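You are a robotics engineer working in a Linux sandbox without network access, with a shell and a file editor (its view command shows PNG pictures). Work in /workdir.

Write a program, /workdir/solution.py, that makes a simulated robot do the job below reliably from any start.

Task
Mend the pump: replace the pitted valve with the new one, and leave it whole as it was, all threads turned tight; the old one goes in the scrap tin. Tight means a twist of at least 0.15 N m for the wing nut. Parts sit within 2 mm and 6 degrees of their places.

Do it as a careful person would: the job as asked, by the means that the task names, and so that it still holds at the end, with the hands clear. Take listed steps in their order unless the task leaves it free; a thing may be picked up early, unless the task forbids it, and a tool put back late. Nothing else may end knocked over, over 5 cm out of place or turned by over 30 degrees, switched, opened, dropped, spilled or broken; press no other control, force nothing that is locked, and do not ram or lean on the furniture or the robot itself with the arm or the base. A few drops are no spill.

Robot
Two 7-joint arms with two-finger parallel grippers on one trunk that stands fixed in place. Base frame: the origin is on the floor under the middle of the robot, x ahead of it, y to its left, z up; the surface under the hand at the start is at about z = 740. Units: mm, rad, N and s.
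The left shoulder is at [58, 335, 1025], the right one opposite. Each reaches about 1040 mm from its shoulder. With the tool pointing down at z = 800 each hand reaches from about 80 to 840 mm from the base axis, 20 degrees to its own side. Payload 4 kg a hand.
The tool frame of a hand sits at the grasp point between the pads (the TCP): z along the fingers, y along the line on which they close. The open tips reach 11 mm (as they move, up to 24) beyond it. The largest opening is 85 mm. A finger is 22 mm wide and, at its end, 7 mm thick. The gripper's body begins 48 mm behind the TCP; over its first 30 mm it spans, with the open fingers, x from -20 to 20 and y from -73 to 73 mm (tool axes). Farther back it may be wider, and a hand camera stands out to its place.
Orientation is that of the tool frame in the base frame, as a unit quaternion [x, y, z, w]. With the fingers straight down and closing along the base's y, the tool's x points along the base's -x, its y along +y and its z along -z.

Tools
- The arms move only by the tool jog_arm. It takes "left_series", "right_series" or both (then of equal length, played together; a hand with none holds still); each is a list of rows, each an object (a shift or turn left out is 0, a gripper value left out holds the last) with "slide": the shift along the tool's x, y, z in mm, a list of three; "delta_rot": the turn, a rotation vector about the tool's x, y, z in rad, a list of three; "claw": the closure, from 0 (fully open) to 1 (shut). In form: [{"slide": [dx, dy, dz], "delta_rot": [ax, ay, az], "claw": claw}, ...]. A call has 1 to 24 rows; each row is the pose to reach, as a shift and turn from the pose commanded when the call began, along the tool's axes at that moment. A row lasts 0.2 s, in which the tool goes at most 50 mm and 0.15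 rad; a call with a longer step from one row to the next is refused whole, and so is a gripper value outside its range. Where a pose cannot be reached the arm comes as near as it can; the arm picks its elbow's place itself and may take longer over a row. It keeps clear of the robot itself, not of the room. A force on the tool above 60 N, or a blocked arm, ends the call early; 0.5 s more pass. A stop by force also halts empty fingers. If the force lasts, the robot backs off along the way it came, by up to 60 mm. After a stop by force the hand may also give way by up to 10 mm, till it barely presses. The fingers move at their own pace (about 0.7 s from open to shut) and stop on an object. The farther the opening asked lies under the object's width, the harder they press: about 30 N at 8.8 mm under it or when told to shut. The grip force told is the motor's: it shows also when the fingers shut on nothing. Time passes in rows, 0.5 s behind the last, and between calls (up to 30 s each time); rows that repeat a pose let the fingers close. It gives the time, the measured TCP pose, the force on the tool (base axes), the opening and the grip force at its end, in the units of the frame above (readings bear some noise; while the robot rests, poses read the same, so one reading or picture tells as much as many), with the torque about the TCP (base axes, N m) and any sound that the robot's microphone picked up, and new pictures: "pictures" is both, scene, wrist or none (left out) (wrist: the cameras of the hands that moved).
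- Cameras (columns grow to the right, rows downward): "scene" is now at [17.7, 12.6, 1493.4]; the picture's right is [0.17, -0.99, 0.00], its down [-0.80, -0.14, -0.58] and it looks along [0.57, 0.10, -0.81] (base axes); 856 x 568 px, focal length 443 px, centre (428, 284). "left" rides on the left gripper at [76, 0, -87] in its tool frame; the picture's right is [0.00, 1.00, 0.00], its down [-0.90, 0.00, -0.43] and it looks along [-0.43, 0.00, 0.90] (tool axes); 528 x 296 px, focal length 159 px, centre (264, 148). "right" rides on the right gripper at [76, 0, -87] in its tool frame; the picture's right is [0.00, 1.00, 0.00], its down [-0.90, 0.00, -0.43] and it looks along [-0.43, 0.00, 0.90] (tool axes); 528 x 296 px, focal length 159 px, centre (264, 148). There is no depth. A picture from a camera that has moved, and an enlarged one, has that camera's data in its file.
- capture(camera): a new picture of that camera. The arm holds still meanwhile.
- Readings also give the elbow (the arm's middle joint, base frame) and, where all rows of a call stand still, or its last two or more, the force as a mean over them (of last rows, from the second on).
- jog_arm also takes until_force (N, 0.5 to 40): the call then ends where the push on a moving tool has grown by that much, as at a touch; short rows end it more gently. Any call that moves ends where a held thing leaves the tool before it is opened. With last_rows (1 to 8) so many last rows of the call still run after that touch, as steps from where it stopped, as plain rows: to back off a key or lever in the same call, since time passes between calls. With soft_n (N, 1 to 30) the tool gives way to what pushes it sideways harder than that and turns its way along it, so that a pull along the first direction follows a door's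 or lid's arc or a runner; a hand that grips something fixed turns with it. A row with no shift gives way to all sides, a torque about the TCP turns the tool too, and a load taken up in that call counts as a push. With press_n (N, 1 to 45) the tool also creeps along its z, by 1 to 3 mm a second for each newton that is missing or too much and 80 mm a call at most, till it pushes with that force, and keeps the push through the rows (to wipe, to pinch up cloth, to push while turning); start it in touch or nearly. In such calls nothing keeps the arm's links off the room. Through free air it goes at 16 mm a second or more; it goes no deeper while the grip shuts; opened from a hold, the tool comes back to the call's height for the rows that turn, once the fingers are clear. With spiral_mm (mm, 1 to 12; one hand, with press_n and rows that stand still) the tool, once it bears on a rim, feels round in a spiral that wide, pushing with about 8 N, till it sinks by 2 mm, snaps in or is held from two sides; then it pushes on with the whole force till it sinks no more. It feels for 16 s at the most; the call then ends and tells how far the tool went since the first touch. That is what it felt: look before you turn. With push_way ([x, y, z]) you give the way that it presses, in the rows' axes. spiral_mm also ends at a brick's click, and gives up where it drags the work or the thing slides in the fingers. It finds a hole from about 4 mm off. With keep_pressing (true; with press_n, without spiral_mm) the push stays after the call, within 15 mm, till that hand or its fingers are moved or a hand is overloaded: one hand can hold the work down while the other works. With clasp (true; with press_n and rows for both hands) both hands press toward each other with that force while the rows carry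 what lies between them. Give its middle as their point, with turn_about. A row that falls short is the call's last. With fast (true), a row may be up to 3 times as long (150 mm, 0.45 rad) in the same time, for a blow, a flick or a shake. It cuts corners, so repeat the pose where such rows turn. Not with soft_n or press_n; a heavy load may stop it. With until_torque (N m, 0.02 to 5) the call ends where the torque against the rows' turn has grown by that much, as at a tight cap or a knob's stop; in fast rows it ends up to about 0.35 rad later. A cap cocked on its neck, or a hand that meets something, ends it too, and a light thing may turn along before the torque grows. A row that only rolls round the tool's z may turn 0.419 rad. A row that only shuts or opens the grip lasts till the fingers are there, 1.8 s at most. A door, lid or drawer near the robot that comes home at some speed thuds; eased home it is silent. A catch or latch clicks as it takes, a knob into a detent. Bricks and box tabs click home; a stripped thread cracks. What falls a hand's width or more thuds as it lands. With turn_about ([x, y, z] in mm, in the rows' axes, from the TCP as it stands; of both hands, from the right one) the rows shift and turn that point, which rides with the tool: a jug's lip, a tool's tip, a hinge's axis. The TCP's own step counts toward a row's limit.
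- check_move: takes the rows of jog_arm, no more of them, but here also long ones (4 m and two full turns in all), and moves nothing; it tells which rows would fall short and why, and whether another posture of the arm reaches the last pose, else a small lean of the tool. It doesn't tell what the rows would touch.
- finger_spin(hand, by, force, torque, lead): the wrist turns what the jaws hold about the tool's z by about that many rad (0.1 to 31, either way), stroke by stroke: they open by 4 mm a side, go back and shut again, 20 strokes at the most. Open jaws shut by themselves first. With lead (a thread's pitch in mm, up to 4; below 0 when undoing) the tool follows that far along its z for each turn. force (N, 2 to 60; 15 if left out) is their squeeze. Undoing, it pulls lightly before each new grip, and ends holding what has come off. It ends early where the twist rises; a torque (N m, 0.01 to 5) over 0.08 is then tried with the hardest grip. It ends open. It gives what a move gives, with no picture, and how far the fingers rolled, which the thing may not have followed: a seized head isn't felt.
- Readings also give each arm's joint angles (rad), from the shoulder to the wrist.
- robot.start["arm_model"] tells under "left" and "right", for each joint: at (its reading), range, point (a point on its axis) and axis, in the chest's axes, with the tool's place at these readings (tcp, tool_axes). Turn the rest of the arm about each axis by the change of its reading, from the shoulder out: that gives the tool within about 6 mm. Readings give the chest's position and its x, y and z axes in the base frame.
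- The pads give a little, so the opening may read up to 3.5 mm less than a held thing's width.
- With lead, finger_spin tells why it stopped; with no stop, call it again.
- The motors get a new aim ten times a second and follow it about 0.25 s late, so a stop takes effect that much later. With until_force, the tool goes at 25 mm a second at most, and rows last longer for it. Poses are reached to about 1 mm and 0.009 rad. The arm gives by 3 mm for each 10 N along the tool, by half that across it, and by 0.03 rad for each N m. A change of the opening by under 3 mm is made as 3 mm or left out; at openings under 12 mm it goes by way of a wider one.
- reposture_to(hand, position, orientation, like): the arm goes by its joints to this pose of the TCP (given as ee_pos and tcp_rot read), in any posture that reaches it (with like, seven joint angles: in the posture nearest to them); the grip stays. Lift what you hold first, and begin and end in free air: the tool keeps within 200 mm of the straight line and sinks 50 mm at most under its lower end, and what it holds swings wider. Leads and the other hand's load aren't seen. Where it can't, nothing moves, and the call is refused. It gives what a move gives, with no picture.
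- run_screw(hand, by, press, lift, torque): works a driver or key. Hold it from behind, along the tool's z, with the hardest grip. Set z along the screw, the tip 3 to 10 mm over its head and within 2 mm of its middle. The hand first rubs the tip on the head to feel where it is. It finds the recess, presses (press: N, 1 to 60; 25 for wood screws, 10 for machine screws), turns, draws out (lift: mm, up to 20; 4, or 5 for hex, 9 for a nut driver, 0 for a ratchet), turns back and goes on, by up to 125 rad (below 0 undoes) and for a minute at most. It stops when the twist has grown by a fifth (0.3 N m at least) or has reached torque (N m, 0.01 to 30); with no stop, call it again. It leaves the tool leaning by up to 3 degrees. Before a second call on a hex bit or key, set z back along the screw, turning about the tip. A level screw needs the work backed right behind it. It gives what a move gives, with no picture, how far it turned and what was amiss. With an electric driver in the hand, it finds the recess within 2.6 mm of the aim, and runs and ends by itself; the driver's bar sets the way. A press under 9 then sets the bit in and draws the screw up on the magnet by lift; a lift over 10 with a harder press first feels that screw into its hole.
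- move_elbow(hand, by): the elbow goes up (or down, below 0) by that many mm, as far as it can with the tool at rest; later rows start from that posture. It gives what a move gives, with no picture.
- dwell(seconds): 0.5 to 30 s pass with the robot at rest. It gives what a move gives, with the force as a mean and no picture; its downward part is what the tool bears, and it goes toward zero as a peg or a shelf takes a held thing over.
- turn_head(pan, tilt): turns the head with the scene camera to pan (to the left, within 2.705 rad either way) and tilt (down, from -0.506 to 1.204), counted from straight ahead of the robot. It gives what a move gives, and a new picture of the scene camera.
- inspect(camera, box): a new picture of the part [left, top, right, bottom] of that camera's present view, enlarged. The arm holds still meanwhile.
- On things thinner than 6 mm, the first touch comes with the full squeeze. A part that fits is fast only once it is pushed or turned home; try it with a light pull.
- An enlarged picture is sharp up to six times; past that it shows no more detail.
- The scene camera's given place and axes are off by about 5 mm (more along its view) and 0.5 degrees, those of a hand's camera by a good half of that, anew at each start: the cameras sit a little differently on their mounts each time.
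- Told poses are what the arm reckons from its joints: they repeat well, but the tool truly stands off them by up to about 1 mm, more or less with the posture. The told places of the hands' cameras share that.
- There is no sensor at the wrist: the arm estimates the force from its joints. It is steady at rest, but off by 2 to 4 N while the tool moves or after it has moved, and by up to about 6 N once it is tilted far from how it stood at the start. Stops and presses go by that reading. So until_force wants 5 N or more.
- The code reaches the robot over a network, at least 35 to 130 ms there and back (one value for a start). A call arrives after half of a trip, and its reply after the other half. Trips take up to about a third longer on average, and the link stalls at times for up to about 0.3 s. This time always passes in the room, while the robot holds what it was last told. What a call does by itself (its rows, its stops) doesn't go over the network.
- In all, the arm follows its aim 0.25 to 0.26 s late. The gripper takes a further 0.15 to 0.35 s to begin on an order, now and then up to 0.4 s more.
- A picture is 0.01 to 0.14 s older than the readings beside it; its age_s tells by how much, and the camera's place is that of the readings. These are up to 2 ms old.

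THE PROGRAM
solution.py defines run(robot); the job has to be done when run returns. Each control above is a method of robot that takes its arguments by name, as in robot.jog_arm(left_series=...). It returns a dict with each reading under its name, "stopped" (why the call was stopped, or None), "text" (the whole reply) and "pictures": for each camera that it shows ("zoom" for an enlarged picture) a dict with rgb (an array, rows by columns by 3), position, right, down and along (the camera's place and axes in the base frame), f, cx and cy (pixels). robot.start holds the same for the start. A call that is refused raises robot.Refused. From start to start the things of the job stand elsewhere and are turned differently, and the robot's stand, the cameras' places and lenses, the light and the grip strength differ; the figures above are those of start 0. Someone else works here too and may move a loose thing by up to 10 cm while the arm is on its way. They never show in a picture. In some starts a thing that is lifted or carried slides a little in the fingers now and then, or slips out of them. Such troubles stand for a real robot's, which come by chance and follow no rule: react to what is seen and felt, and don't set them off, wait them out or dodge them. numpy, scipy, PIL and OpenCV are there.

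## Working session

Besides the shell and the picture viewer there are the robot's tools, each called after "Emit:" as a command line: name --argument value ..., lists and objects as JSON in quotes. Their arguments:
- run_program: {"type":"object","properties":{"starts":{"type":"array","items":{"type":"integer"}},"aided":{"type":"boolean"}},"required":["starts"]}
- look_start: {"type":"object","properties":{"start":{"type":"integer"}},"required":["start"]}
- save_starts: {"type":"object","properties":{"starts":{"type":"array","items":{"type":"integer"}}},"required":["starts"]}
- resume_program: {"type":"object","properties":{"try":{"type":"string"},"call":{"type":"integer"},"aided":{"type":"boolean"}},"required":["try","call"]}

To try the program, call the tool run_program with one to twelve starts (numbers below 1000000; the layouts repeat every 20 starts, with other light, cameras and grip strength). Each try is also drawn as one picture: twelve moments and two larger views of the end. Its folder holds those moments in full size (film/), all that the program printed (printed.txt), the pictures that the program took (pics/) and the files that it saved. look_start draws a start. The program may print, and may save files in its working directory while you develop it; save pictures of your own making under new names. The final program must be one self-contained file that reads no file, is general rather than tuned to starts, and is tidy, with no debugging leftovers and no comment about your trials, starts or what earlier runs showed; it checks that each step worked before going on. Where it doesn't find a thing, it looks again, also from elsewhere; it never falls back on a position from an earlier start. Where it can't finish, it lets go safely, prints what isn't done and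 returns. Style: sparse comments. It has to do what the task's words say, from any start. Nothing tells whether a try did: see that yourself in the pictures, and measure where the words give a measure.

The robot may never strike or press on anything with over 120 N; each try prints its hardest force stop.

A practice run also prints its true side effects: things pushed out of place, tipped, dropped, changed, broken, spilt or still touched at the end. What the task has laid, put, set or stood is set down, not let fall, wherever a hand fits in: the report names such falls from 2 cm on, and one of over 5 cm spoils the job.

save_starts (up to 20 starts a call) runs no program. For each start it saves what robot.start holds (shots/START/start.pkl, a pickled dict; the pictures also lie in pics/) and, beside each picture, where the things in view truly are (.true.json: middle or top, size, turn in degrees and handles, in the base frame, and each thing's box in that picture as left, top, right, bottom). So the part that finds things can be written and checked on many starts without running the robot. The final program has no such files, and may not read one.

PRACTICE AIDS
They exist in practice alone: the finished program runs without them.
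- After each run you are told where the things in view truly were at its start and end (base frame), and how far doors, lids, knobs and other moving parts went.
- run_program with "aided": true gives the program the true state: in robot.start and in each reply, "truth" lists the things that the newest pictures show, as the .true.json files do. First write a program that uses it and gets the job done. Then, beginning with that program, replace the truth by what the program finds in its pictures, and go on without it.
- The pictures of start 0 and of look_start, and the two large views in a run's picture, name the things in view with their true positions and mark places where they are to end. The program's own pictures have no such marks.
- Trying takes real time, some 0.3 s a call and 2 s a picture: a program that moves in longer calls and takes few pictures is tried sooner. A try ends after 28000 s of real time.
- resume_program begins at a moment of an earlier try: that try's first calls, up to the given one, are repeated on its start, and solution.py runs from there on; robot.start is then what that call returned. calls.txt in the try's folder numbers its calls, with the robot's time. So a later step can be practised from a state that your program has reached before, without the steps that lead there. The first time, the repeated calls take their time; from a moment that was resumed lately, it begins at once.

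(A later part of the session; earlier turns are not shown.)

```bash
cd /workdir/dev; cat p0_head.py p1_shapes.py p1b_models.py
```

```text
"""Mend the feed pump: take it apart, swap the pitted valve for the new one and rebuild it."""
from collections import namedtuple
from itertools import product

import cv2
import numpy as np
from scipy.spatial import KDTree
from scipy.spatial.transform import Rotation

PI = np.pi
UP = np.array([0.0, 0.0, 1.0])


# ---------------------------------------------------------------- poses (4 x 4, mm)

def pose(at=(0, 0, 0), turn=(0, 0, 0)):
    M = np.eye(4)
    M[:3, :3] = Rotation.from_rotvec(np.array(turn, float)).as_matrix()
    M[:3, 3] = at
    return M


def shift(x=0.0, y=0.0, z=0.0):
    return pose((x, y, z))


def spin(angle):
    return pose(turn=(0, 0, angle))


def pitch(angle):
    return pose(turn=(0, angle, 0))


def inv(M):
    return np.linalg.inv(M)


def apply(M, points):
    return np.asarray(points, float) @ M[:3, :3].T + M[:3, 3]


def rotvec(M):
    return Rotation.from_matrix(M[:3, :3]).as_rotvec()


def unit(v):
    return v / (np.linalg.norm(v, axis=-1, keepdims=True) + 1e-9)


def wrap(angle, period=2 * PI):
    return (angle + period / 2) % period - period / 2


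def heading(v):
    return np.arctan2(v[1], v[0])


def tilt(M):
    return np.arccos(np.clip(M[2, 2], -1, 1))


def gap(a, b):
    return float(np.linalg.norm(np.asarray(a)[:2] - np.asarray(b)[:2]))


# ---------------------------------------------------------------- shapes

def segment(a, b, step):
    a, b = np.array(a, float), np.array(b, float)
    n = max(1, int(round(np.linalg.norm(b - a) / step)))
    return np.hstack([a + np.outer((np.arange(n) + 0.5) / n, b - a), np.tile(unit(b - a), (n, 1))])


def circle(r, z, step, x=0.0):
    a = np.linspace(0, 2 * PI, max(12, int(2 * PI * r / step)), endpoint=False)
    c, s = np.cos(a), np.sin(a)
    return np.column_stack([x + r * c, r * s, z + 0 * a, -s, c, 0 * a])


class Lathe:
    """Solid of revolution, from (radius, height) profiles of its outside and its hollow."""

    def __init__(self, outer, hollow=None, rings=None):
        self.outer = np.array(outer, float)
        self.hollow = np.array(hollow, float) if hollow else None
        self.rings = list(outer) + list(hollow or []) if rings is None else rings
        r, z = self.outer[:, 0].max(), self.outer[:, 1]
        self.low, self.high = np.array([-r, -r, z[0]]), np.array([r, r, z[-1]])

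    def edges(self, eye, step):
        out = [circle(r, z, step) for r, z in self.rings]
        grazing = []
        for (r0, z0), (r1, z1) in zip(self.outer, self.outer[1:]):
            if z1 - z0 > 1.2:
                c = (r0 + (r1 - r0) / (z1 - z0) * (eye[2] - z0)) / max(np.hypot(*eye[:2]), 1e-6)
                a = np.arccos(np.clip(c, -1, 1))
                if grazing and (r0, z0) not in self.rings:
                    grazing += [(r0, b, z0) for b in np.linspace(grazing[-1][1], a, 6)[1:-1]]
                grazing += [(r0, a, z0), (r1, a, z1)]
        for side in (-1, 1):
            line = [(r * np.cos(heading(eye) + side * a), r * np.sin(heading(eye) + side * a), z) for r, a, z in grazing]
            out += [segment(p, q, step) for p, q, g, h in zip(line, line[1:], grazing, grazing[1:])
                    if p != q and 0 < g[1] + h[1] < 2 * PI]
        return np.vstack(out) if out else np.zeros((0, 6))

    def holds(self, P, grow):
        solid = r < np.interp(P[:, 2], self.outer[:, 1], self.outer[:, 0]) + grow
        if self.hollow is not None:
            solid &= r > np.interp(P[:, 2], self.hollow[:, 1], self.hollow[:, 0], left=-9) - grow
        return solid


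class Prism:
    """Convex polygon (counter-clockwise) drawn out along z, with round holes along its x axis."""

    def __init__(self, corners, z0, z1, holes=(), upright_edges=True):
        self.corners = np.array(corners, float)
        self.next = np.roll(self.corners, -1, axis=0)
        self.holes, self.upright_edges = holes, upright_edges
        self.normals = unit((self.next - self.corners) @ [[0, -1], [1, 0]])
        self.reach = (self.normals * self.corners).sum(1)
        self.low, self.high = np.append(self.corners.min(0), z0), np.append(self.corners.max(0), z1)

    def edges(self, eye, step):
        levels = self.low[2], self.high[2]
        out = [segment((*a, z), (*b, z), step) for a, b in zip(self.corners, self.next) for z in levels]
        if self.upright_edges:
            out += [segment((*a, levels[0]), (*a, levels[1]), step) for a in self.corners]
        out += [circle(r, z, step, x) for x, r in self.holes for z in levels]
        return np.vstack(out)

    def holds(self, P, grow):
        solid = (P[:, :2] @ self.normals.T < self.reach + grow).all(1)
        for x, r in self.holes:
            solid &= np.hypot(P[:, 0] - x, P[:, 1]) > r - grow
        return solid


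def box(x0, x1, y0, y1, z0, z1):
    return Prism([(x0, y0), (x1, y0), (x1, y1), (x0, y1)], z0, z1)


def rounded(x, y, r):
    return [(sx * (x - r) + r * np.cos(a), sy * (y - r) + r * np.sin(a))
            for k, (sx, sy) in enumerate([(1, 1), (-1, 1), (-1, -1), (1, -1)])
            for a in np.linspace(k * PI / 2, (k + 1) * PI / 2, 4)]


def placed(body, M):
    """A body is a list of (shape, pose)."""
    return [(shape, M @ L) for shape, L in body]


def hidden(points, eye, body, grow):
    """Which points the body hides from the eye."""
    out = np.zeros(len(points), bool)
    for shape, M in body:
        P, E = apply(inv(M), points), apply(inv(M), eye)
        ray = unit(E - P) + 1e-9
        t0, t1 = (shape.low - grow - P) / ray, (shape.high + grow - P) / ray
        enter = np.maximum(np.minimum(t0, t1).max(1), 0.3)
        leave = np.minimum(np.maximum(t0, t1).min(1), np.linalg.norm(E - P, axis=1))
        k = np.flatnonzero((enter < leave) & ~out)
        if len(k):
            t = enter[k, None] + (leave - enter)[k, None] * np.linspace(0.01, 0.99, 16) ** 1.5
            Q = P[k, None] + t[..., None] * ray[k, None]
            out[k] = shape.holds(Q.reshape(-1, 3), grow).reshape(len(k), -1).any(1)
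    return out


# ---------------------------------------------------------------- the things, each with its origin under its middle

HERE = np.eye(4)
ON_EDGE = pose(turn=(PI / 2, 0, 0))
STUDS = (40, -40)

WING = Prism([(7.9, 0.3), (15.9, 11.5), (17, 18.3), (12.5, 19.9), (6.1, 9.7)], -2, 2)
NUT = [(Lathe([(8, 0.5), (8, 9.5), (7.5, 10)], [(4.3, 0), (4.3, 9.2), (5.1, 10)]), HERE),
       (WING, ON_EDGE), (WING, spin(PI) @ ON_EDGE)]
BAR = [(Prism(rounded(53, 11, 7.8), 0.7, 9.3, [(-40, 4.3), (0, 5.3), (40, 4.3)], False), HERE)]
VESSEL = [(Lathe([(20, 0.4), (20, 7.6), (19.6, 8)], rings=[(20, 0.4), (19.8, 7.8)]), HERE),
          (Lathe([(18, 8), (18, 30), (17.5, 35), (16, 40), (13.6, 44.5), (10.4, 47), (4.5, 48.3)],
                 rings=[(18, 8), (18, 30)]), HERE),
          (Lathe([(4.5, 48.3), (4.5, 54.2), (3.7, 55)]), HERE)]
VALVE = [(Lathe([(6.4, 0), (7.9, 1.5), (7.9, 13)]), HERE),
         (Lathe([(12.3, 13), (13, 13.7), (13, 17.1), (12.3, 17.9)]), HERE),
         (Lathe([(6, 17.9), (6, 35), (5, 36)]), HERE)]

PLATE = [(Prism(rounded(85, 70, 4), 0, 9.3, (), False), shift(30))]
BARREL = [(Lathe([(24.5, 10), (24.5, 61.6)], [(8.3, 42), (8.3, 54.8), (9.5, 56), (20.7, 56.01), (20.7, 61.7)],
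                 [(24.5, 10), (24.5, 61.6), (8.3, 54.8), (9.5, 56), (20.7, 56.01), (20.7, 61.7)]), HERE)]
PIPES = [(Lathe([(13.9, 22), (13.9, 72)], rings=[(13.9, 72)]), shift(z=31) @ pitch(PI / 2)),
         (Lathe([(5.9, 24), (5.9, 35)], rings=[]), shift(z=26) @ pitch(-PI / 2))]
POST = [(Lathe([(10, 10), (10, 21)]), HERE), (Lathe([(6.9, 21), (6.9, 103.5)]), HERE),
        (Lathe([(4, 103.5), (4, 122.1), (3.1, 123)]), HERE)]
PUMP = PLATE + BARREL + PIPES + placed(POST, shift(y=STUDS[0])) + placed(POST, shift(y=STUDS[1]))
PISTON = [(Lathe([(17, 72), (17, 84), (7, 85), (7, 115)]), shift(z=31) @ pitch(PI / 2)),
          (Lathe([(9, 35), (9, 47), (4, 48), (4, 56)]), shift(z=26) @ pitch(-PI / 2))]
TIN = [(Prism(rounded(49 - d, 41.5 - d, 8 - d), z0, z1, (), False), HERE)
       for d, z0, z1 in ((1, 1.5, 20), (0, 20, 21), (2, 21, 21.5))]


PLAY = 16  # how much wider than a part the fingers open


def fingertip(width):
    """How far the fingers reach beyond the TCP."""
    return np.sqrt(57.2 ** 2 - (width / 2 - 5.9) ** 2) - 33.4


def pads(width):
    y, z = width / 2, fingertip(width) - 3.1
    rubber = [(-10.9, z - 34.3), (10.9, z - 34.3), (10.9, z), (9, z + 2.2), (6, z + 3.1), (-6, z + 3.1), (-9, z + 2.2), (-10.9, z)]
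    finger = [(Prism(rubber, -y - 1.55, -y, (), False), ON_EDGE), (box(-10.9, 10.9, y + 1.55, y + 6.65, z - 34.3, z), HERE)]
    return finger + placed(finger, spin(PI))


def knuckles(width):
    y, z = width / 2, fingertip(width)
    finger = [(box(-8, 8, y + 7.5, y + 15, z - 45, z - 8), HERE), (box(-13, 13, y + 2, y + 32, -70, z - 41), HERE)]
    return finger + placed(finger, spin(PI))


def gripper(width, opening):
    """Boxes round the fingers between two openings, their links, the body, the wrist and the camera."""
    y, out, tip = width / 2, opening / 2, fingertip(width)
    fingers = [box(-x, x, *sorted((side * y, side * y1)), z0, z1) for side in (-1, 1) for x, y1, z0, z1 in (
        (11, out + 7, -18, tip), (8, out + 15, -18, tip - 8), (13, out + 32, -40, -18))]
    body = 50 + 0.54 * out
    return fingers + [box(-20, 20, -body, body, -78, -40), box(-45, 45, -48, 48, -350, -78),
                      box(45, 100, -22, 22, -125, -80)]


def skeleton(blocks):
    return np.vstack([block.edges(None, 8)[:, :3] for block in blocks])


def clearance(T, blocks, points):
    P = apply(inv(T), points)
    return min(np.linalg.norm(P - np.clip(P, block.low, block.high), axis=1).min() for block in blocks)
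```

```bash
cd /workdir/dev; cat p2_vision.py p2b_things.py
```

```text
# ---------------------------------------------------------------- fitting shapes to pictures

FAINT = 0.9


def camera_of(picture):
    axes = np.column_stack([picture[k] for k in ('right', 'down', 'along')])
    return pose(picture['position'], Rotation.from_matrix(axes).as_rotvec())


class Shot:
    """A picture with its camera, and the bodies known to stand in the way."""

    def __init__(self, picture, camera, screens=()):
        self.rgb = np.ascontiguousarray(picture['rgb'])
        self.f, self.centre = picture['f'], np.array([picture['cx'], picture['cy']]) - 0.5
        self.camera, self.screens = camera, list(screens)
        self.size = np.array(self.rgb.shape[1::-1])
        self.lab = cv2.cvtColor(self.rgb.astype(np.float32) / 255, cv2.COLOR_RGB2Lab)
        r, g, b = np.log(cv2.GaussianBlur(self.rgb, (0, 0), 0.8) + np.float32(8)).transpose(2, 0, 1)
        light = np.exp((r + g + b) / 3)
        self.hues = r - g, g - b, light * min(1.0, 150 / np.percentile(light, 90))
        self.fields = {}

    @property
    def eye(self):
        return self.camera[:3, 3]

    def project(self, points):
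        P = apply(inv(self.camera), points)
        return self.centre + self.f * P[..., :2] / np.maximum(P[..., 2:], 1)

    def on_level(self, pixels, z):
        xy = (np.asarray(pixels, float) - self.centre) / self.f
        ray = np.concatenate([xy, np.ones_like(xy[..., :1])], -1) @ self.camera[:3, :3].T
        return self.eye + ray * (z - self.eye[2]) / ray[..., 2:]

    def sample(self, image, points):
        uv = self.project(points).astype(np.float32).reshape(-1, np.shape(points)[-2], 2)
        return cv2.remap(image.astype(np.float32), uv, None, cv2.INTER_LINEAR).reshape(np.shape(points)[:-1])

    def scale(self, point):
        """Pixels for each mm at this point."""
        return self.f / max(apply(inv(self.camera), point)[2], 1)

    def tensor(self, blur):
        """Colour gradient as (doubled-angle vector, energy)."""
        if blur not in self.fields:
            lab = cv2.GaussianBlur(self.lab, (0, 0), blur)
            gx, gy = (cv2.Sobel(lab, cv2.CV_32F, *d, scale=blur / 8) for d in ((1, 0), (0, 1)))
            xx, yy, xy = (gx * gx).sum(2), (gy * gy).sum(2), (gx * gy).sum(2)
            self.fields[blur] = np.dstack([xx - yy, 2 * xy, xx + yy])
        return self.fields[blur]

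    def busy(self):
        """From 0 on plain surfaces to 1 on edges."""
        energy = self.tensor(1.0)[..., 2]
        return energy / (energy + (3 * FAINT) ** 2)

    def outline(self, body, M, others=(), spacing=5.0):
        """Visible edge points of the body at M: in space, in the picture, and their normals there."""
        body = placed(body, M)
        step = spacing / self.scale(M[:3, 3])
        found = [(shape.edges(apply(inv(L), self.eye), step), L) for shape, L in body]
        P = np.vstack([apply(L, e[:, :3]) for e, L in found])
        T = np.vstack([e[:, 3:] @ L[:3, :3].T for e, L in found])
        uv = self.project(P)
        along = self.project(P + 0.1 * T) - uv
        keep = (uv > 3).all(1) & (uv < self.size - 4).all(1)
        keep &= np.linalg.norm(along, axis=1) > 0.03 * self.scale(M[:3, 3])
        keep[keep] = ~hidden(P[keep], self.eye, body, -0.15)
        keep[keep] = ~hidden(P[keep], self.eye, self.screens + list(others), 0.8)
        return P[keep], uv[keep], unit(along[keep]) @ [[0, 1], [-1, 0]]

    def bears_out(self, uv, normals):
        """Share of these edge points that the picture shows."""
        if len(uv) < 15:
            return 0.0
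        offset, clarity = self.edges_near(uv, normals, 2.5)
        return float((clarity * np.exp(-(offset / 2) ** 2)).mean())

    def edges_near(self, uv, normals, span):
        """For each point, the offset along its normal to the likeliest edge, and that edge's clarity."""
        offsets = np.arange(-span - 1, span + 1.01, 0.5)
        at = (uv[:, None] + offsets[:, None] * normals[:, None]).astype(np.float32)
        t = cv2.remap(self.tensor(1.0), at[..., 0], at[..., 1], cv2.INTER_LINEAR)
        across = (t[..., :2] * doubled(normals)[:, None]).sum(2)
        height = np.sqrt(np.maximum(across + t[..., 2], 0) / 2)
        peak = (height[:, 1:-1] >= height[:, :-2]) & (height[:, 1:-1] > height[:, 2:])
        clarity = (across / (t[..., 2] + FAINT ** 2))[:, 1:-1]
        merit = peak * np.maximum(clarity, 0) * height[:, 1:-1] ** 0.3 * np.exp(-(offsets[1:-1] / span) ** 2)
        rows, k = np.arange(len(uv)), merit.argmax(1)
        a, b, c = (height[rows, k + i] for i in range(3))
        fine = np.clip(0.25 * (a - c) / np.minimum(a - 2 * b + c, -1e-6), -0.25, 0.25)
        return offsets[k + 1] + fine, np.maximum(clarity[rows, k], 0) * (merit[rows, k] > 0)


def doubled(normals):
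    return np.column_stack([normals[:, 0] ** 2 - normals[:, 1] ** 2, 2 * normals[:, 0] * normals[:, 1]])


def agreement(body, M, shot, others=()):
    return shot.bears_out(*shot.outline(body, M, others)[1:])


def shows_through(body, M, shot, others):
    """How well the picture shows the edges of other things that the body would hide."""
    P, uv, normals = shot.outline(placed(others, inv(M)), M)
    behind = hidden(P, shot.eye, placed(body, M), -1.0)
    return shot.bears_out(uv[behind], normals[behind])


def refine(body, M, shot, frame, slack, others=(), spans=(8, 5, 3, 2)):
    """Draws the body onto the picture's edges. slack: its play along and about the frame's axes."""
    slack, x, back = np.maximum(np.array(slack, float), 1e-5), np.zeros(6), inv(frame)

    def moved(x):
        return frame @ pose(x[:3], x[3:]) @ back

    for span in spans:
        P, uv, normals = shot.outline(body, moved(x) @ M, others)
        if len(P) < 8:
            break
        offset, clarity = shot.edges_near(uv, normals, span)
        P = apply(inv(moved(x)), P)
        J = np.column_stack([((shot.project(apply(moved(x + d), P)) - uv) * normals).sum(1) / d.sum()
                             for d in np.diag([1e-2] * 3 + [1e-4] * 3)])
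        change = np.zeros(6)
        for _ in range(4):
            w = 0.2 * clarity ** 2 / (1 + ((J @ change - offset) / (0.4 * span)) ** 2)
            change = np.linalg.solve(J.T * w @ J + np.diag(slack ** -2), J.T * w @ offset - x / slack ** 2)
        x = x + change
    return moved(x) @ M


def search(body, guesses, shot, radius, others=(), keep=3, weight=1.0):
    """Slides each guessed pose over its level by up to radius; gives the best matches."""
    scale = shot.scale(guesses[0][:3, 3])
    cell = max(1, int(round(max(0.6, radius / 28) * scale)))
    t = shot.tensor(max(1.0, 0.6 * cell))
    field = cv2.resize(weight * t[..., :2] / (t[..., 2:] + (1.5 * FAINT) ** 2), None, fx=1 / cell, fy=1 / cell,
                       interpolation=cv2.INTER_AREA)
    n = int(radius * scale / cell) + 1
    field = np.pad(cv2.GaussianBlur(field, (0, 0), 0.7), ((n, n + 1), (n, n + 1), (0, 0)))
    windows = np.lib.stride_tricks.sliding_window_view(field, (2 * n + 1, 2 * n + 1), axis=(0, 1))
    found = []
    for M in guesses:
        P, uv, normals = shot.outline(body, M, others, spacing=3.0 * cell)
        if len(P) < 12:
            continue
        u, v = ((uv + 0.5) / cell).astype(int).T
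        score = np.einsum('nc,ncij->ij', doubled(normals).astype(np.float32), windows[v, u]) / (len(P) + 10)
        dv, du = np.unravel_index(score.argmax(), score.shape)
        middle = P.mean(0)
        goal = shot.on_level(shot.project(middle) + cell * np.array([du - n, dv - n]), middle[2])
        found.append((score.max(), pose(goal - middle) @ M))
    return [M for _, M in sorted(found, key=lambda f: -f[0])[:keep]]


# ---------------------------------------------------------------- finding things

# Tints are tests on log(red / green), log(green / blue) and brightness.
def brass(rg, gb, light):
    return gb > 0.6


def copper(rg, gb, light):
    return (rg > 0.25) & (gb > 0.28)


def teal(rg, gb, light):
    return rg < -0.2


def blue(rg, gb, light):
    return gb < -0.1


def black(rg, gb, light):
    return (light < 115) & (abs(rg) < 0.14) & (abs(gb) < 0.18)


def cloud(body):
    return np.vstack([apply(L, shape.edges(np.array(eye), 4.0)[:, :3])
                      for shape, L in body for eye in ((900, 0, 0), (0, 900, 0))])


def tipped(angles):
    return [pitch(np.radians(a)) @ spin(np.radians(b)) for a, b in angles]


def silhouette(shot, points, margin):
    mask = np.zeros(shot.rgb.shape[:2], np.uint8)
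    hull = cv2.convexHull(shot.project(points).astype(np.int32))
    if margin:
        cv2.polylines(mask, [hull], True, 1, int(2 * margin * shot.scale(points[0])) + 2)
    return cv2.fillConvexPoly(mask, hull, 1) > 0


class Thing:
    """period: the turn after which it looks the same, 0 if round. lies: (tilt, roll) of the ways it lies toppled.
    share: how much of it shows its tint. rise: how far it may stand off the level where it is sought."""

    def __init__(self, name, body, tint, period=0.0, lies=(), share=0.2, rise=8):
        self.name, self.body, self.tint = name, body, tint
        self.period, self.share, self.rise = period, share, rise
        self.rests, self.tumbles = [HERE] + tipped(lies), []
        self.points = self.focus = cloud(body)
        self.middle = np.array([0, 0, self.points[:, 2].max() / 2])
        self.size = np.linalg.norm(self.points - self.middle, axis=1).max()
        self.pose, self.seated = None, False

    @property
    def centre(self):
        return apply(self.pose, self.middle)

    def bottom(self, M):
        return apply(M, self.points)[:, 2].min()

    def resting(self, turn, floor):
        """The pose with this turn that stands on the given point."""
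        return pose(floor - np.append(apply(turn, self.middle)[:2], self.bottom(turn))) @ turn

    def guesses(self, rest, shot, point, level):
        """Poses at all headings that rest on a level, on the line of sight through a point."""
        M = self.resting(rest, (0, 0, level))
        at = pose(shot.on_level(shot.project(point), apply(M, self.middle)[2]) * (1, 1, 0))
        period = self.period if rest is HERE else 2 * PI
        return [at @ spin(a) @ M for a in np.arange(0, period + 1e-6, np.clip(5 / self.size, 0.12, 0.22))]

    def tinted(self, shot, mask):
        return self.tint(*(hue[mask] for hue in shot.hues)).sum() / max(mask.sum(), 1)

    def score(self, M, shot, others):
        P, uv, normals = shot.outline(self.body, M, others)
        if len(P) < 15:
            return 0.0
        length = 5 * len(P) / shot.scale(M[:3, 3])
        support = min(self.tinted(shot, silhouette(shot, P, 0)) / self.share, length / (4 * self.size), 1)
        return shot.bears_out(uv, normals) * support

    def fit(self, M, shot, others, slack):
        spans = [span for span in (12, 8, 5) if span < 4 * shot.scale(M[:3, 3])] + [4, 3, 2]
        M = refine(self.body, M, shot, pose(apply(M, self.middle)), slack, others, spans)
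        return self.score(M, shot, others), M

    def follow(self, shot, radius, others, slack):
        """Best score and pose near the one that it had."""
        return best([self.fit(M, shot, others, slack)
                     for M in [self.pose] + search(self.body, [self.pose], shot, radius, others)])

    def emphasis(self, shot, point, others):
        """Weights for a search: edges count near the tint, unless known things explain them."""
        reach = np.ones((int(5 * shot.scale(point)) | 1,) * 2)
        weight = 0.3 + 0.7 * cv2.dilate(self.tint(*shot.hues).astype(np.float32), reach)
        if others:
            for u, v in shot.outline(placed(others, pose(-point)), pose(point), spacing=3)[1]:
                cv2.circle(weight, (round(u), round(v)), 3, 0.2, -1)
        return weight[..., None] if self.share > 0.1 else 1.0

    def match(self, shot, point, radius, others, levels, any_way=False):
        """Best score and pose with its middle seen near a point. Unlikely poses score less."""
        weight = self.emphasis(shot, point, others)
        fits = [(0.0, HERE)]
        for k, rest in enumerate(self.rests + self.tumbles * any_way):
            sway = 0.2 if k else 0
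            guesses = [M for level in levels for M in self.guesses(rest, shot, point, level)]
            for M in search(self.body, guesses, shot, radius, others, 3, weight):
                score, M = self.fit(M, shot, others, (8, 8, self.rise, sway, sway, 0.2))
                sunk = max(min(levels) - 5 - self.bottom(M), 0)
                if not k or tilt(M) > 0.12:
                    fits.append((score - 0.04 * (k >= len(self.rests)) - 0.02 * sunk, M))
        return best(fits)

    def seeds(self, shot, interest, level):
        """Where its middle would be at each peak of a picture of interest, the highest first."""
        extent = self.size * shot.scale(shot.on_level(shot.size / 2, level))
        interest = cv2.GaussianBlur(interest.astype(np.float32), (0, 0), 0.4 * extent)
        v, u = np.nonzero((interest >= cv2.dilate(interest, np.ones((int(extent) | 1,) * 2))) & (interest > 0.02))
        order = np.argsort(-interest[v, u])
        return shot.on_level(np.column_stack([u, v])[order], level + self.middle[2])

    def sightings(self, shot, near, others, most=12):
        """Poses anywhere in the picture that the thing may have, the likeliest first."""
        tinted = cv2.dilate(self.tint(*shot.hues).astype(np.float32), np.ones((3, 3)))
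        seeds = self.seeds(shot, tinted * shot.busy(), near[2])
        seeds = sorted(seeds[~hidden(seeds, shot.eye, shot.screens + others, 1.0)], key=lambda seed: gap(seed, near))
        found = [self.match(shot, seed, 0.7 * self.size, others, [near[2]]) for seed in seeds[:most]]

        def doubt(score, M):
            P = apply(M, self.points)
            beside = silhouette(shot, P, 0.4 * self.size) & ~silhouette(shot, P, 0)
            return gap(M[:3, 3], near) / 2000 + 0.6 * self.tinted(shot, beside) - score

        return sorted((fit for fit in found if fit[0] > 0.3), key=lambda fit: doubt(*fit))


class Grasp(namedtuple('Grasp', 'height depth width')):
    """The pads hold a part at a height along its axis, and their tips reach deeper by depth."""

    @property
    def tcp(self):
        return self.height + fingertip(self.width) - self.depth


class Part(Thing):
    """seat: its pose in the pump. grasp, side: how it is taken when it stands and when it lies."""

    def __init__(self, name, body, tint, seat, grasp, side=None, period=0.0, lies=()):
        super().__init__(name, body, tint, period, lies)
        self.seat, self.seated = seat, True
        self.threaded, self.undone = body is NUT, 0.0
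        self.grasp, self.side = Grasp(*grasp), side and Grasp(*side)
        tilts = (20, 45, 70) if not side else (30, 60, 90, 120) if period else (30, 60, 90, 120, 150, 179)
        self.tumbles = tipped((a, b) for a in tilts for b in ((0, 45, 90, 135) if period else (0,)))

    @property
    def lying(self):
        return self.side is not None and tilt(self.pose) > 0.7

    def score(self, M, shot, others):
        score = super().score(M, shot, others)
        if score > 0.35 and others:
            score -= max(shows_through(self.body, M, shot, others) - 0.25, 0)
        return score


def best(fits):
    return max(fits, key=lambda fit: fit[0])


CELL = 4


def free_floor(shot, middle):
    """Points of a grid on the board's level, and how far the bare board stretches round each."""
    x, y = np.mgrid[-260:261:CELL, -340:341:CELL]
    grid = np.dstack([x, y, 0 * x]) + middle
    rg, gb, light = (shot.sample(hue, grid) for hue in shot.hues)
    bare = (rg > -0.03) & (rg < 0.3) & (gb > 0.12) & (gb < 0.55) & (light > 80)
    if bare.any():
        bare &= (rg < np.median(rg[bare]) + 0.1) & (abs(gb - np.median(gb[bare]) - 0.03) < 0.17)
    bare &= shot.sample(shot.busy(), grid) < 0.6
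    _, patches, stats, _ = cv2.connectedComponentsWithStats((~bare).astype(np.uint8))
    bare |= stats[patches, cv2.CC_STAT_AREA] < 4
    return grid, CELL * cv2.distanceTransform(np.pad(bare, 1).astype(np.uint8), cv2.DIST_L2, 5)[1:-1, 1:-1]


def room_for(points, room):
    """The least room under an outline that is laid on each point of the grid."""
    footprint = np.zeros((121, 121), np.uint8)
    cv2.fillConvexPoly(footprint, cv2.convexHull(np.round(points[:, 1::-1] / CELL + 60).astype(np.int32)), 1)
    return cv2.erode(room, footprint)
```

```bash
cd /workdir/dev; cat p3_hand.py; cat dbg2.py
```

```text
# ---------------------------------------------------------------- the arms

REACH = 730
WRIST = 309.5


class Trouble(Exception):
    """A step did not work out."""


def tool(at, yaw, lean=0.0):
    """Fingers down, turned by yaw; a lean above 0 lifts the camera and tips the wrist toward the yaw's heading."""
    return pose(at) @ spin(yaw) @ pitch(PI + lean)


def righting(hold):
    """The lean at which a part that is held so stands upright."""
    return np.arctan2(hold[0, 2], -hold[2, 2])


def row(step, width=None):
    out = {'slide': step[:3, 3].tolist(), 'delta_rot': rotvec(step).tolist()}
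    return out if width is None else {**out, 'claw': 1 - width / 85}


def around(middle, half):
    return middle + half * np.vstack([np.eye(3), -np.eye(3)])


def zoom(robot, name, camera, lens, points):
    """Enlarges the part of the camera's view that holds these points."""
    P = apply(inv(camera), points)
    size = np.array(lens['rgb'].shape[1::-1])
    uv = size / 2 + lens['f'] * P[:, :2] / np.maximum(P[:, 2:], 10)
    low, high = uv.min(0), uv.max(0)
    half = size / 2 * np.clip(((high - low) / size).max(), 1 / 6, 1)
    middle = np.clip((low + high) / 2, half, size - half)
    return robot.inspect(camera=name, box=[int(round(v)) for v in (*(middle - half), *(middle + half))])['pictures']['zoom']


class Hand:
    def __init__(self, robot, side):
        self.robot, self.side, self.sign = robot, side, 1 if side == 'left' else -1
        self.shoulder = np.array(robot.start['chest position']) + (58, 335 * self.sign, 0)
        self.home = np.array([480.0, 470 * self.sign, 1000])
        self.mid_yaw, self.across = 2.65 * self.sign, PI / 2 * self.sign
        self.read(robot.start)
        self.aim = self.at
        self.lens = robot.start['pictures'][side]
        self.mount = inv(self.at) @ camera_of(self.lens)
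        self.calibrated = False
        self.part, self.hold, self.span, self.square = None, HERE, 0.0, False

    def read(self, reply):
        def value(name):
            return reply[f'{self.side}_{name}']
        self.at = pose(value('ee_pos'), Rotation.from_quat(value('tcp_rot')).as_rotvec())
        self.width, self.squeeze, self.twist = value('gripper_width'), value('grasp_force'), value('moment')[2]
        self.joints, self.stopped = np.array(value('joint angles')), reply['stopped']

    @property
    def place(self):
        return self.aim[:3, 3].copy()

    @property
    def yaw(self):
        return self.wound(heading(self.aim[:3, 1]) - PI / 2)

    @property
    def lean(self):
        return np.arctan2(self.aim[2, 0], -self.aim[2, 2])

    @property
    def away(self):
        return gap(self.place, self.home) > 10

    def wound(self, yaw):
        """The same heading, counted within the wrist's range."""
        return self.mid_yaw + wrap(yaw - self.mid_yaw)

    def can_turn_to(self, yaw):
        return -0.2 <= yaw * self.sign <= 5.4

    def yaws(self, lean=0.0, first=0.0):
        """Headings all round, but none at which the hand would point back at the robot."""
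        every = self.wound(first + np.arange(16) * PI / 8)
        return [yaw for yaw in every if self.can_turn_to(yaw) and np.cos(yaw) * np.sin(lean) < 0.25]

    def stretch(self, T):
        """Spare reach at this tool pose."""
        return REACH - np.linalg.norm(apply(T, (0, 0, -WRIST)) - self.shoulder)

    def way_up(self, at, top):
        """Straight up from a point as far as the arm reaches, then on toward the shoulder."""
        out, span = (at - self.shoulder) * (1, 1, 0), gap(at, self.shoulder)
        ceiling = self.shoulder[2] - WRIST + np.sqrt(max(REACH ** 2 - span ** 2, 0))
        spare = np.sqrt(REACH ** 2 - (top + WRIST - self.shoulder[2]) ** 2) - span
        return [np.append(at[:2], max(at[2], min(top, ceiling))), np.append(at[:2], top) + unit(out) * min(spare, 0)]

    def play(self, rows, touching=False, **options):
        """Runs the rows. Their base, the commanded pose, is never told, so it is tracked here."""
        self.read(self.robot.jog_arm(**{self.side + '_series': rows}, **options))
        last = rows[-1]
        self.aim = self.aim @ pose(last.get('slide', (0, 0, 0)), last.get('delta_rot', (0, 0, 0)))
        off = inv(self.aim) @ self.at
        if self.stopped or (not touching and np.linalg.norm(off[:3, 3]) > 3):
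            self.aim = self.at
        elif not touching:
            trust = min(0.2 + np.linalg.norm(last.get('slide', 0)) / 400, 0.7)
            self.aim = self.aim @ pose(trust * off[:3, 3], 0.25 * rotvec(off))
        self.square &= abs(self.width - self.span) < 4
        if self.part and (self.width < 1 or 'left the tool' in str(self.stopped)):
            part, self.part = self.part, None
            raise Trouble(f'the {part.name} slipped out of the fingers')
        return not self.stopped

    def reposture(self, at, yaw):
        """Goes to a pose with the elbow up, where every joint has room."""
        out = heading(at - self.shoulder)
        like = [-self.sign * out, 0.4, 0, 1.5, 0, 1.25, float(np.clip(PI - self.sign * (yaw - out), -2.9, 2.9))]
        turn = Rotation.from_matrix(tool(at, yaw)[:3, :3]).as_quat()
        try:
            self.read(self.robot.reposture_to(hand=self.side, position=at.tolist(), orientation=turn.tolist(), like=like))
        except self.robot.Refused:
            return
        self.aim = self.at

    def lift_elbow(self):
        if abs(self.joints[2]) > 0.8:
            self.read(self.robot.move_elbow(hand=self.side, by=200))
            self.aim = self.at

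    @property
    def cramped(self):
        return self.joints[1] < 0 or abs(self.joints[[0, 2, 4]]).max() > 2.2

    def reaches(self, at, yaw, lean, top):
        """Whether the arm gets to a leaning pose by way of a height."""
        high = self.way_up(at, top)[1]
        path = [tool(self.place + (high - self.place) * k, self.yaw + (yaw - self.yaw) * k)
                for k in np.linspace(0.2, 1, 5)]
        path += [tool(high, yaw, lean / 2), tool(high, yaw, lean), tool(at, yaw, lean)]
        reply = self.robot.check_move(**{self.side + '_series': [row(inv(self.aim) @ T) for T in path]})
        return 'fall short' not in reply['text']

    def trace(self, path, width=None, **options):
        return all(self.play([row(inv(self.aim) @ T, width) for T in path[k:k + 22]], **options)
                   for k in range(0, len(path), 22))

    def go(self, at=None, yaw=None, lean=None, width=None, step=40, **options):
        start = np.array([*self.place, self.yaw, self.lean])
        end = np.array([*(start[:3] if at is None else at), start[3] if yaw is None else yaw,
                        start[4] if lean is None else lean])
        n = int(max(np.linalg.norm((end - start)[:3]) / step, np.hypot(*(end - start)[3:]) / 0.13)) + 1
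        return self.trace([tool(s[:3], *s[3:]) for s in np.linspace(start, end, n + 1)[1:]], width, **options)

    def move(self, at=None, yaw=None, lean=None, width=None):
        """A move through free air."""
        through = self.go(at, yaw, lean, width, step=25 if self.part else 40)
        if not through or (at is not None and np.linalg.norm(self.at[:3, 3] - at) > 8):
            raise Trouble(f'the {self.side} arm did not get through')

    def feel(self, at, enough=0.0, force=6, step=5):
        """Goes toward a point till it meets something, and gives the way left. A stop counts once it repeats."""
        way = unit(at - self.place)
        left = (at - self.at[:3, 3]) @ way
        for _ in range(4):
            through = self.go(at, step=step, until_force=force, touching=True)
            before, left = left, (at - self.at[:3, 3]) @ way
            if through or left < enough or before - left < 1:
                break
        return left

    def roll(self, angle, step=0.4, **options):
        """Turns anticlockwise, seen from above, about the tool's own axis."""
        turns = np.linspace(0, angle, int(abs(angle) / step) + 2)[1:]
        return self.play([{'delta_rot': [0, 0, -a]} for a in turns], touching=True, **options)

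    def swing(self, angle, point, **options):
        """Turns about the upright through a point."""
        turns = np.linspace(0, angle, int(abs(angle) / 0.14) + 2)[1:]
        return self.trace([pose(point) @ spin(a) @ pose(-point) @ self.aim for a in turns], touching=True, **options)

    def grip(self, width):
        self.play([{'claw': 1 - width / 85}], touching=True)

    def clasp(self, part, square):
        """Notes that the part is held. A square grip centres it and sets it parallel to the pads."""
        hold = inv(self.at) @ part.pose
        if square:
            turn = pitch(PI - righting(hold))
            turn = turn @ spin(round(heading((inv(turn) @ hold)[:3, 0]) / (PI / 2)) * PI / 2)
            hold = pose(apply(hold, part.middle) * (1, 0, 1)) @ turn @ pose(-part.middle)
        self.part, self.hold, self.span, self.square = part, hold, self.width, square
        part.pose, part.seated, part.threaded = None, False, False

    def release(self):
        part, self.part = self.part, None
        part.pose = self.at @ self.hold
        self.grip(min(self.width + PLAY, 85))

    def look(self, points, past_part=True):
        picture = zoom(self.robot, self.side, self.at @ self.mount, self.lens, points)
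        screens = pads(self.width) + knuckles(self.width)
        if self.part and past_part:
            screens += placed(self.part.body, self.hold)
        return Shot(picture, self.at @ self.mount, placed(screens, self.at))

    def calibrate(self):
        """Finds how the camera sits on its mount, from the open fingers."""
        body, others = pads(self.width), knuckles(self.width)
        shot = self.look(apply(self.at, [(11, y * (self.width / 2 + 14), z) for y in (-1, 1) for z in (-20, 20)]))
        shot.screens = []
        fits = [(0.0, HERE)]
        for M in search(body, [self.at @ shift(z=z) for z in (-5, 0, 5)], shot, 10, placed(others, self.at)):
            M = refine(body, M, shot, shot.camera, (5, 5, 5, 0.005, 0.005, 0.005), placed(others, M), (10, 7, 5, 3, 2, 2))
            fits.append((agreement(body, M, shot, placed(others, M)), M))
        score, M = best(fits)
        if score > 0.55:
            self.mount, self.calibrated = inv(M) @ shot.camera, True

    def check_hold(self):
        """Finds how a part in a square grip sits in the fingers now."""
        part, M = self.part, self.at @ self.hold
        shot = self.look(apply(M, part.points * 1.15), past_part=False)
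        frame = self.at @ shift(*apply(self.hold, part.middle))

        def fit(M, tip):
            slack = (4, 0.4, 4, 0.004, tip, 0.1 if part.period else 0.004)
            M = refine(part.body, M, shot, frame, slack, spans=(12, 8, 5, 3, 2))
            return agreement(part.body, M, shot), M

        def moved(x, z, a):
            return frame @ shift(x, 0, z) @ pitch(a) @ inv(frame) @ M

        twists = (-0.3, -0.15, 0, 0.15, 0.3) if part.body is NUT else (0,)
        score, found = best([fit(moved(0, z, 0) @ spin(a), 0.003) for z in (0, 3) for a in twists])
        askew = [fit(found, 0.2)]
        if score < 0.6:
            askew += [fit(moved(x, z, a), 0.2) for x in (-4, 0, 4) for z in (0, 6, 12)
                      for a in (-0.4, -0.2, 0, 0.2, 0.4)]
        if best(askew)[0] > score + 0.04:
            score, found = best(askew)
        self.square = score > 0.4
        if self.square:
            self.hold = inv(self.at) @ found
        return self.square




# ---- debugging hooks (not part of the final program)
import pickle, time, traceback, builtins
np.set_printoptions(suppress=True, precision=1, linewidth=220)
_log = open('log.txt', 'w', buffering=1)
D = dict(depth=0, calls=0, t=0.0, truth=None, job=None)
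SHOTS = []
def log(*a): builtins.print('%4d %6.1f' % (D['calls'], D['t']), ' ' * D['depth'], *a, file=_log)
def print(*a):
    log('PRINT', *a); builtins.print('[%d]' % D['calls'], *a)
def brief(x):
    if isinstance(x, Hand): return x.side
    if isinstance(x, Thing): return x.name
    if isinstance(x, float): return '%.2f' % x
    if isinstance(x, np.ndarray) and x.shape == (4, 4): return '%s h%.2f t%.1f' % (x[:3, 3], heading(x[:3, 0] if tilt(x) < .3 else x[:3, 2]), np.degrees(tilt(x)))
    if isinstance(x, (list, tuple)): return '(' + ' '.join(brief(v) for v in x) + ')'
    if callable(x): return x.__name__
    return str(x)
def traced(cls, names):
    for name in names.split():
        if not hasattr(cls, name): continue
        def make(f, name):
            def g(self, *a, **k):
                log(name, *[brief(x) for x in a], *['%s=%s' % (n, brief(v)) for n, v in k.items()])
                D['depth'] += 1
                try:
                    r = f(self, *a, **k)
                    if r is not None and not isinstance(r, Hand): log('->', brief(r))
                    return r
                finally: D['depth'] -= 1
            g.__name__ = name
            return g
        setattr(cls, name, make(getattr(cls, name), name))
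class Spy:
    def __init__(s, robot): s.r, s.start, s.Refused = robot, robot.start, robot.Refused
    def __getattr__(s, name):
        def call(**k):
            r = getattr(s.r, name)(**k)
            D['calls'] += 1
            if name != 'check_move': pass
            else: log('check_move', r['text'][:200])
            D['t'] = r.get('time', D['t'])
            if r.get('truth') is not None and r.get('pictures'): D['truth'] = r['truth']
            for side in ('left', 'right'):
                if name == 'jog_arm' and side + '_series' in k or k.get('hand') == side:
                    R = Rotation.from_quat(r[side + '_tcp_rot']).as_matrix()
                    snd = [l for l in r['text'].split('\n') if 'sound' in l or 'heard' in l or 'out of reach' in l or 'short' in l]
                    log('.', side[0], len(k.get(side + '_series', ())) or name, np.array(r[side + '_ee_pos']), 'y%.2f' % (heading(R[:, 1]) - PI / 2), 'w', r[side + '_gripper_width'], 'F', r[side + '_force'], 'M', r[side + '_moment'][2], 'q', ' '.join('%.1f' % q for q in r[side + '_joint angles']), 'e%d' % r[side + '_elbow'][2], str(r['stopped'] or '')[:130], *snd)
            return r
        return call
def keep(tag, shot, fits=(), **kw):
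    ok, jpg = cv2.imencode('.png', shot.rgb)
    SHOTS.append(dict(tag=tag, call=D['calls'], png=jpg, f=shot.f, centre=shot.centre, camera=shot.camera, truth=D['truth'], fits=list(fits), **kw))
_look = Hand.look
def look(self, *a, **k):
    shot = _look(self, *a, **k)
    keep(self.side, shot, at=self.at, w=self.width, held=(self.part.name, self.hold.copy()) if self.part else None)
    shot.rec = SHOTS[-1]
    return shot
Hand.look = look
_over = Job.overview
def overview(self, *a, **k):
    shot = _over(self, *a, **k); keep('scene', shot); shot.rec = SHOTS[-1]
    return shot
Job.overview = overview
def true_near(thing, M):
    if not D['truth']: return ''
    key = {'scrap tin': 'pump tin', 'pump': 'feed pump'}.get(thing.name, thing.name.replace('left ', '').replace('right ', ''))
    c = apply(M, (30, 0, 62) if thing.name == 'pump' else thing.middle)
    T = [t for t in D['truth'] if t['name'] == key]
    if not T: return 'no truth'
    t = min(T, key=lambda t: gap(t.get('centre', t.get('top')), c))
    return 'err %s tyaw %s ttilt %s' % (c - t.get('centre', t.get('top')), t.get('yaw'), t.get('tilt'))
def fitted(name):
    f = getattr(Thing, name)
    def g(self, shot, *a, **k):
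        D['depth'] += 100; t0 = time.process_time()
        try: r = f(self, shot, *a, **k)
        finally: D['depth'] -= 100
        if D['depth'] < 100:
            for s, M in (r[:4] if name == 'sightings' else [r]):
                log('*', name, self.name, '%.2f' % s, brief(M), true_near(self, M), 'cpu %.1f' % (time.process_time() - t0))
                if hasattr(shot, 'rec'): shot.rec['fits'].append((self.name, s, M))
            if hasattr(shot, 'rec'): shot.rec['known'] = [(t.name, t.pose, getattr(t, 'seated', None)) for t in D['job'].parts + [D['job'].pump, D['job'].tin]]
        return r
    setattr(Thing, name, g)
for n in ('follow', 'match', 'sightings'): fitted(n)
_hold = Hand.check_hold
def check_hold(self):
    was = self.hold.copy(); r = _hold(self); M = self.at @ self.hold
    shot = Shot(dict(rgb=cv2.imdecode(SHOTS[-1]['png'], 1), f=SHOTS[-1]['f'], cx=SHOTS[-1]['centre'][0] + .5, cy=SHOTS[-1]['centre'][1] + .5), SHOTS[-1]['camera'], placed(pads(self.width) + knuckles(self.width), self.at))
    s = agreement(self.part.body, M, shot)
    log('* hold', self.part.name, r, '%.2f' % s, was[:3, 3], '->', self.hold[:3, 3], 'pitch %.1f' % np.degrees(np.arctan2(self.hold[0, 2], -self.hold[2, 2])), true_near(self.part, M))
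    SHOTS[-1]['fits'].append((self.part.name, s, M))
    return r
Hand.check_hold = check_hold
traced(Job, 'survey see find changes follow_up visit take best_pick rake close_on free_spot set_down let_go lay_aside bring scrap line_up put_in see_nut grip_nut comes_off unscrew start_thread snug screw_on recover put_on_board')
traced(Hand, 'reposture')
_run = run
def run(robot):
    _init = Job.__init__
    def init(self, r): _init(self, r); D['job'] = self
    Job.__init__ = init
    try: (globals().get('experiment') or _run)(Spy(robot))
    except Exception: log(traceback.format_exc()); builtins.print(traceback.format_exc()[-700:])
    finally: pickle.dump(SHOTS, open('shots.pkl', 'wb'))

_see_nut = Job.see_nut
def see_nut(self, hand, nut):
    _see_nut(self, hand, nut); log('* nut undone %.2f' % nut.undone, true_near(nut, nut.pose)); SHOTS[-1]['fits'].append((nut.name, 0, nut.pose))
Job.see_nut = see_nut
```

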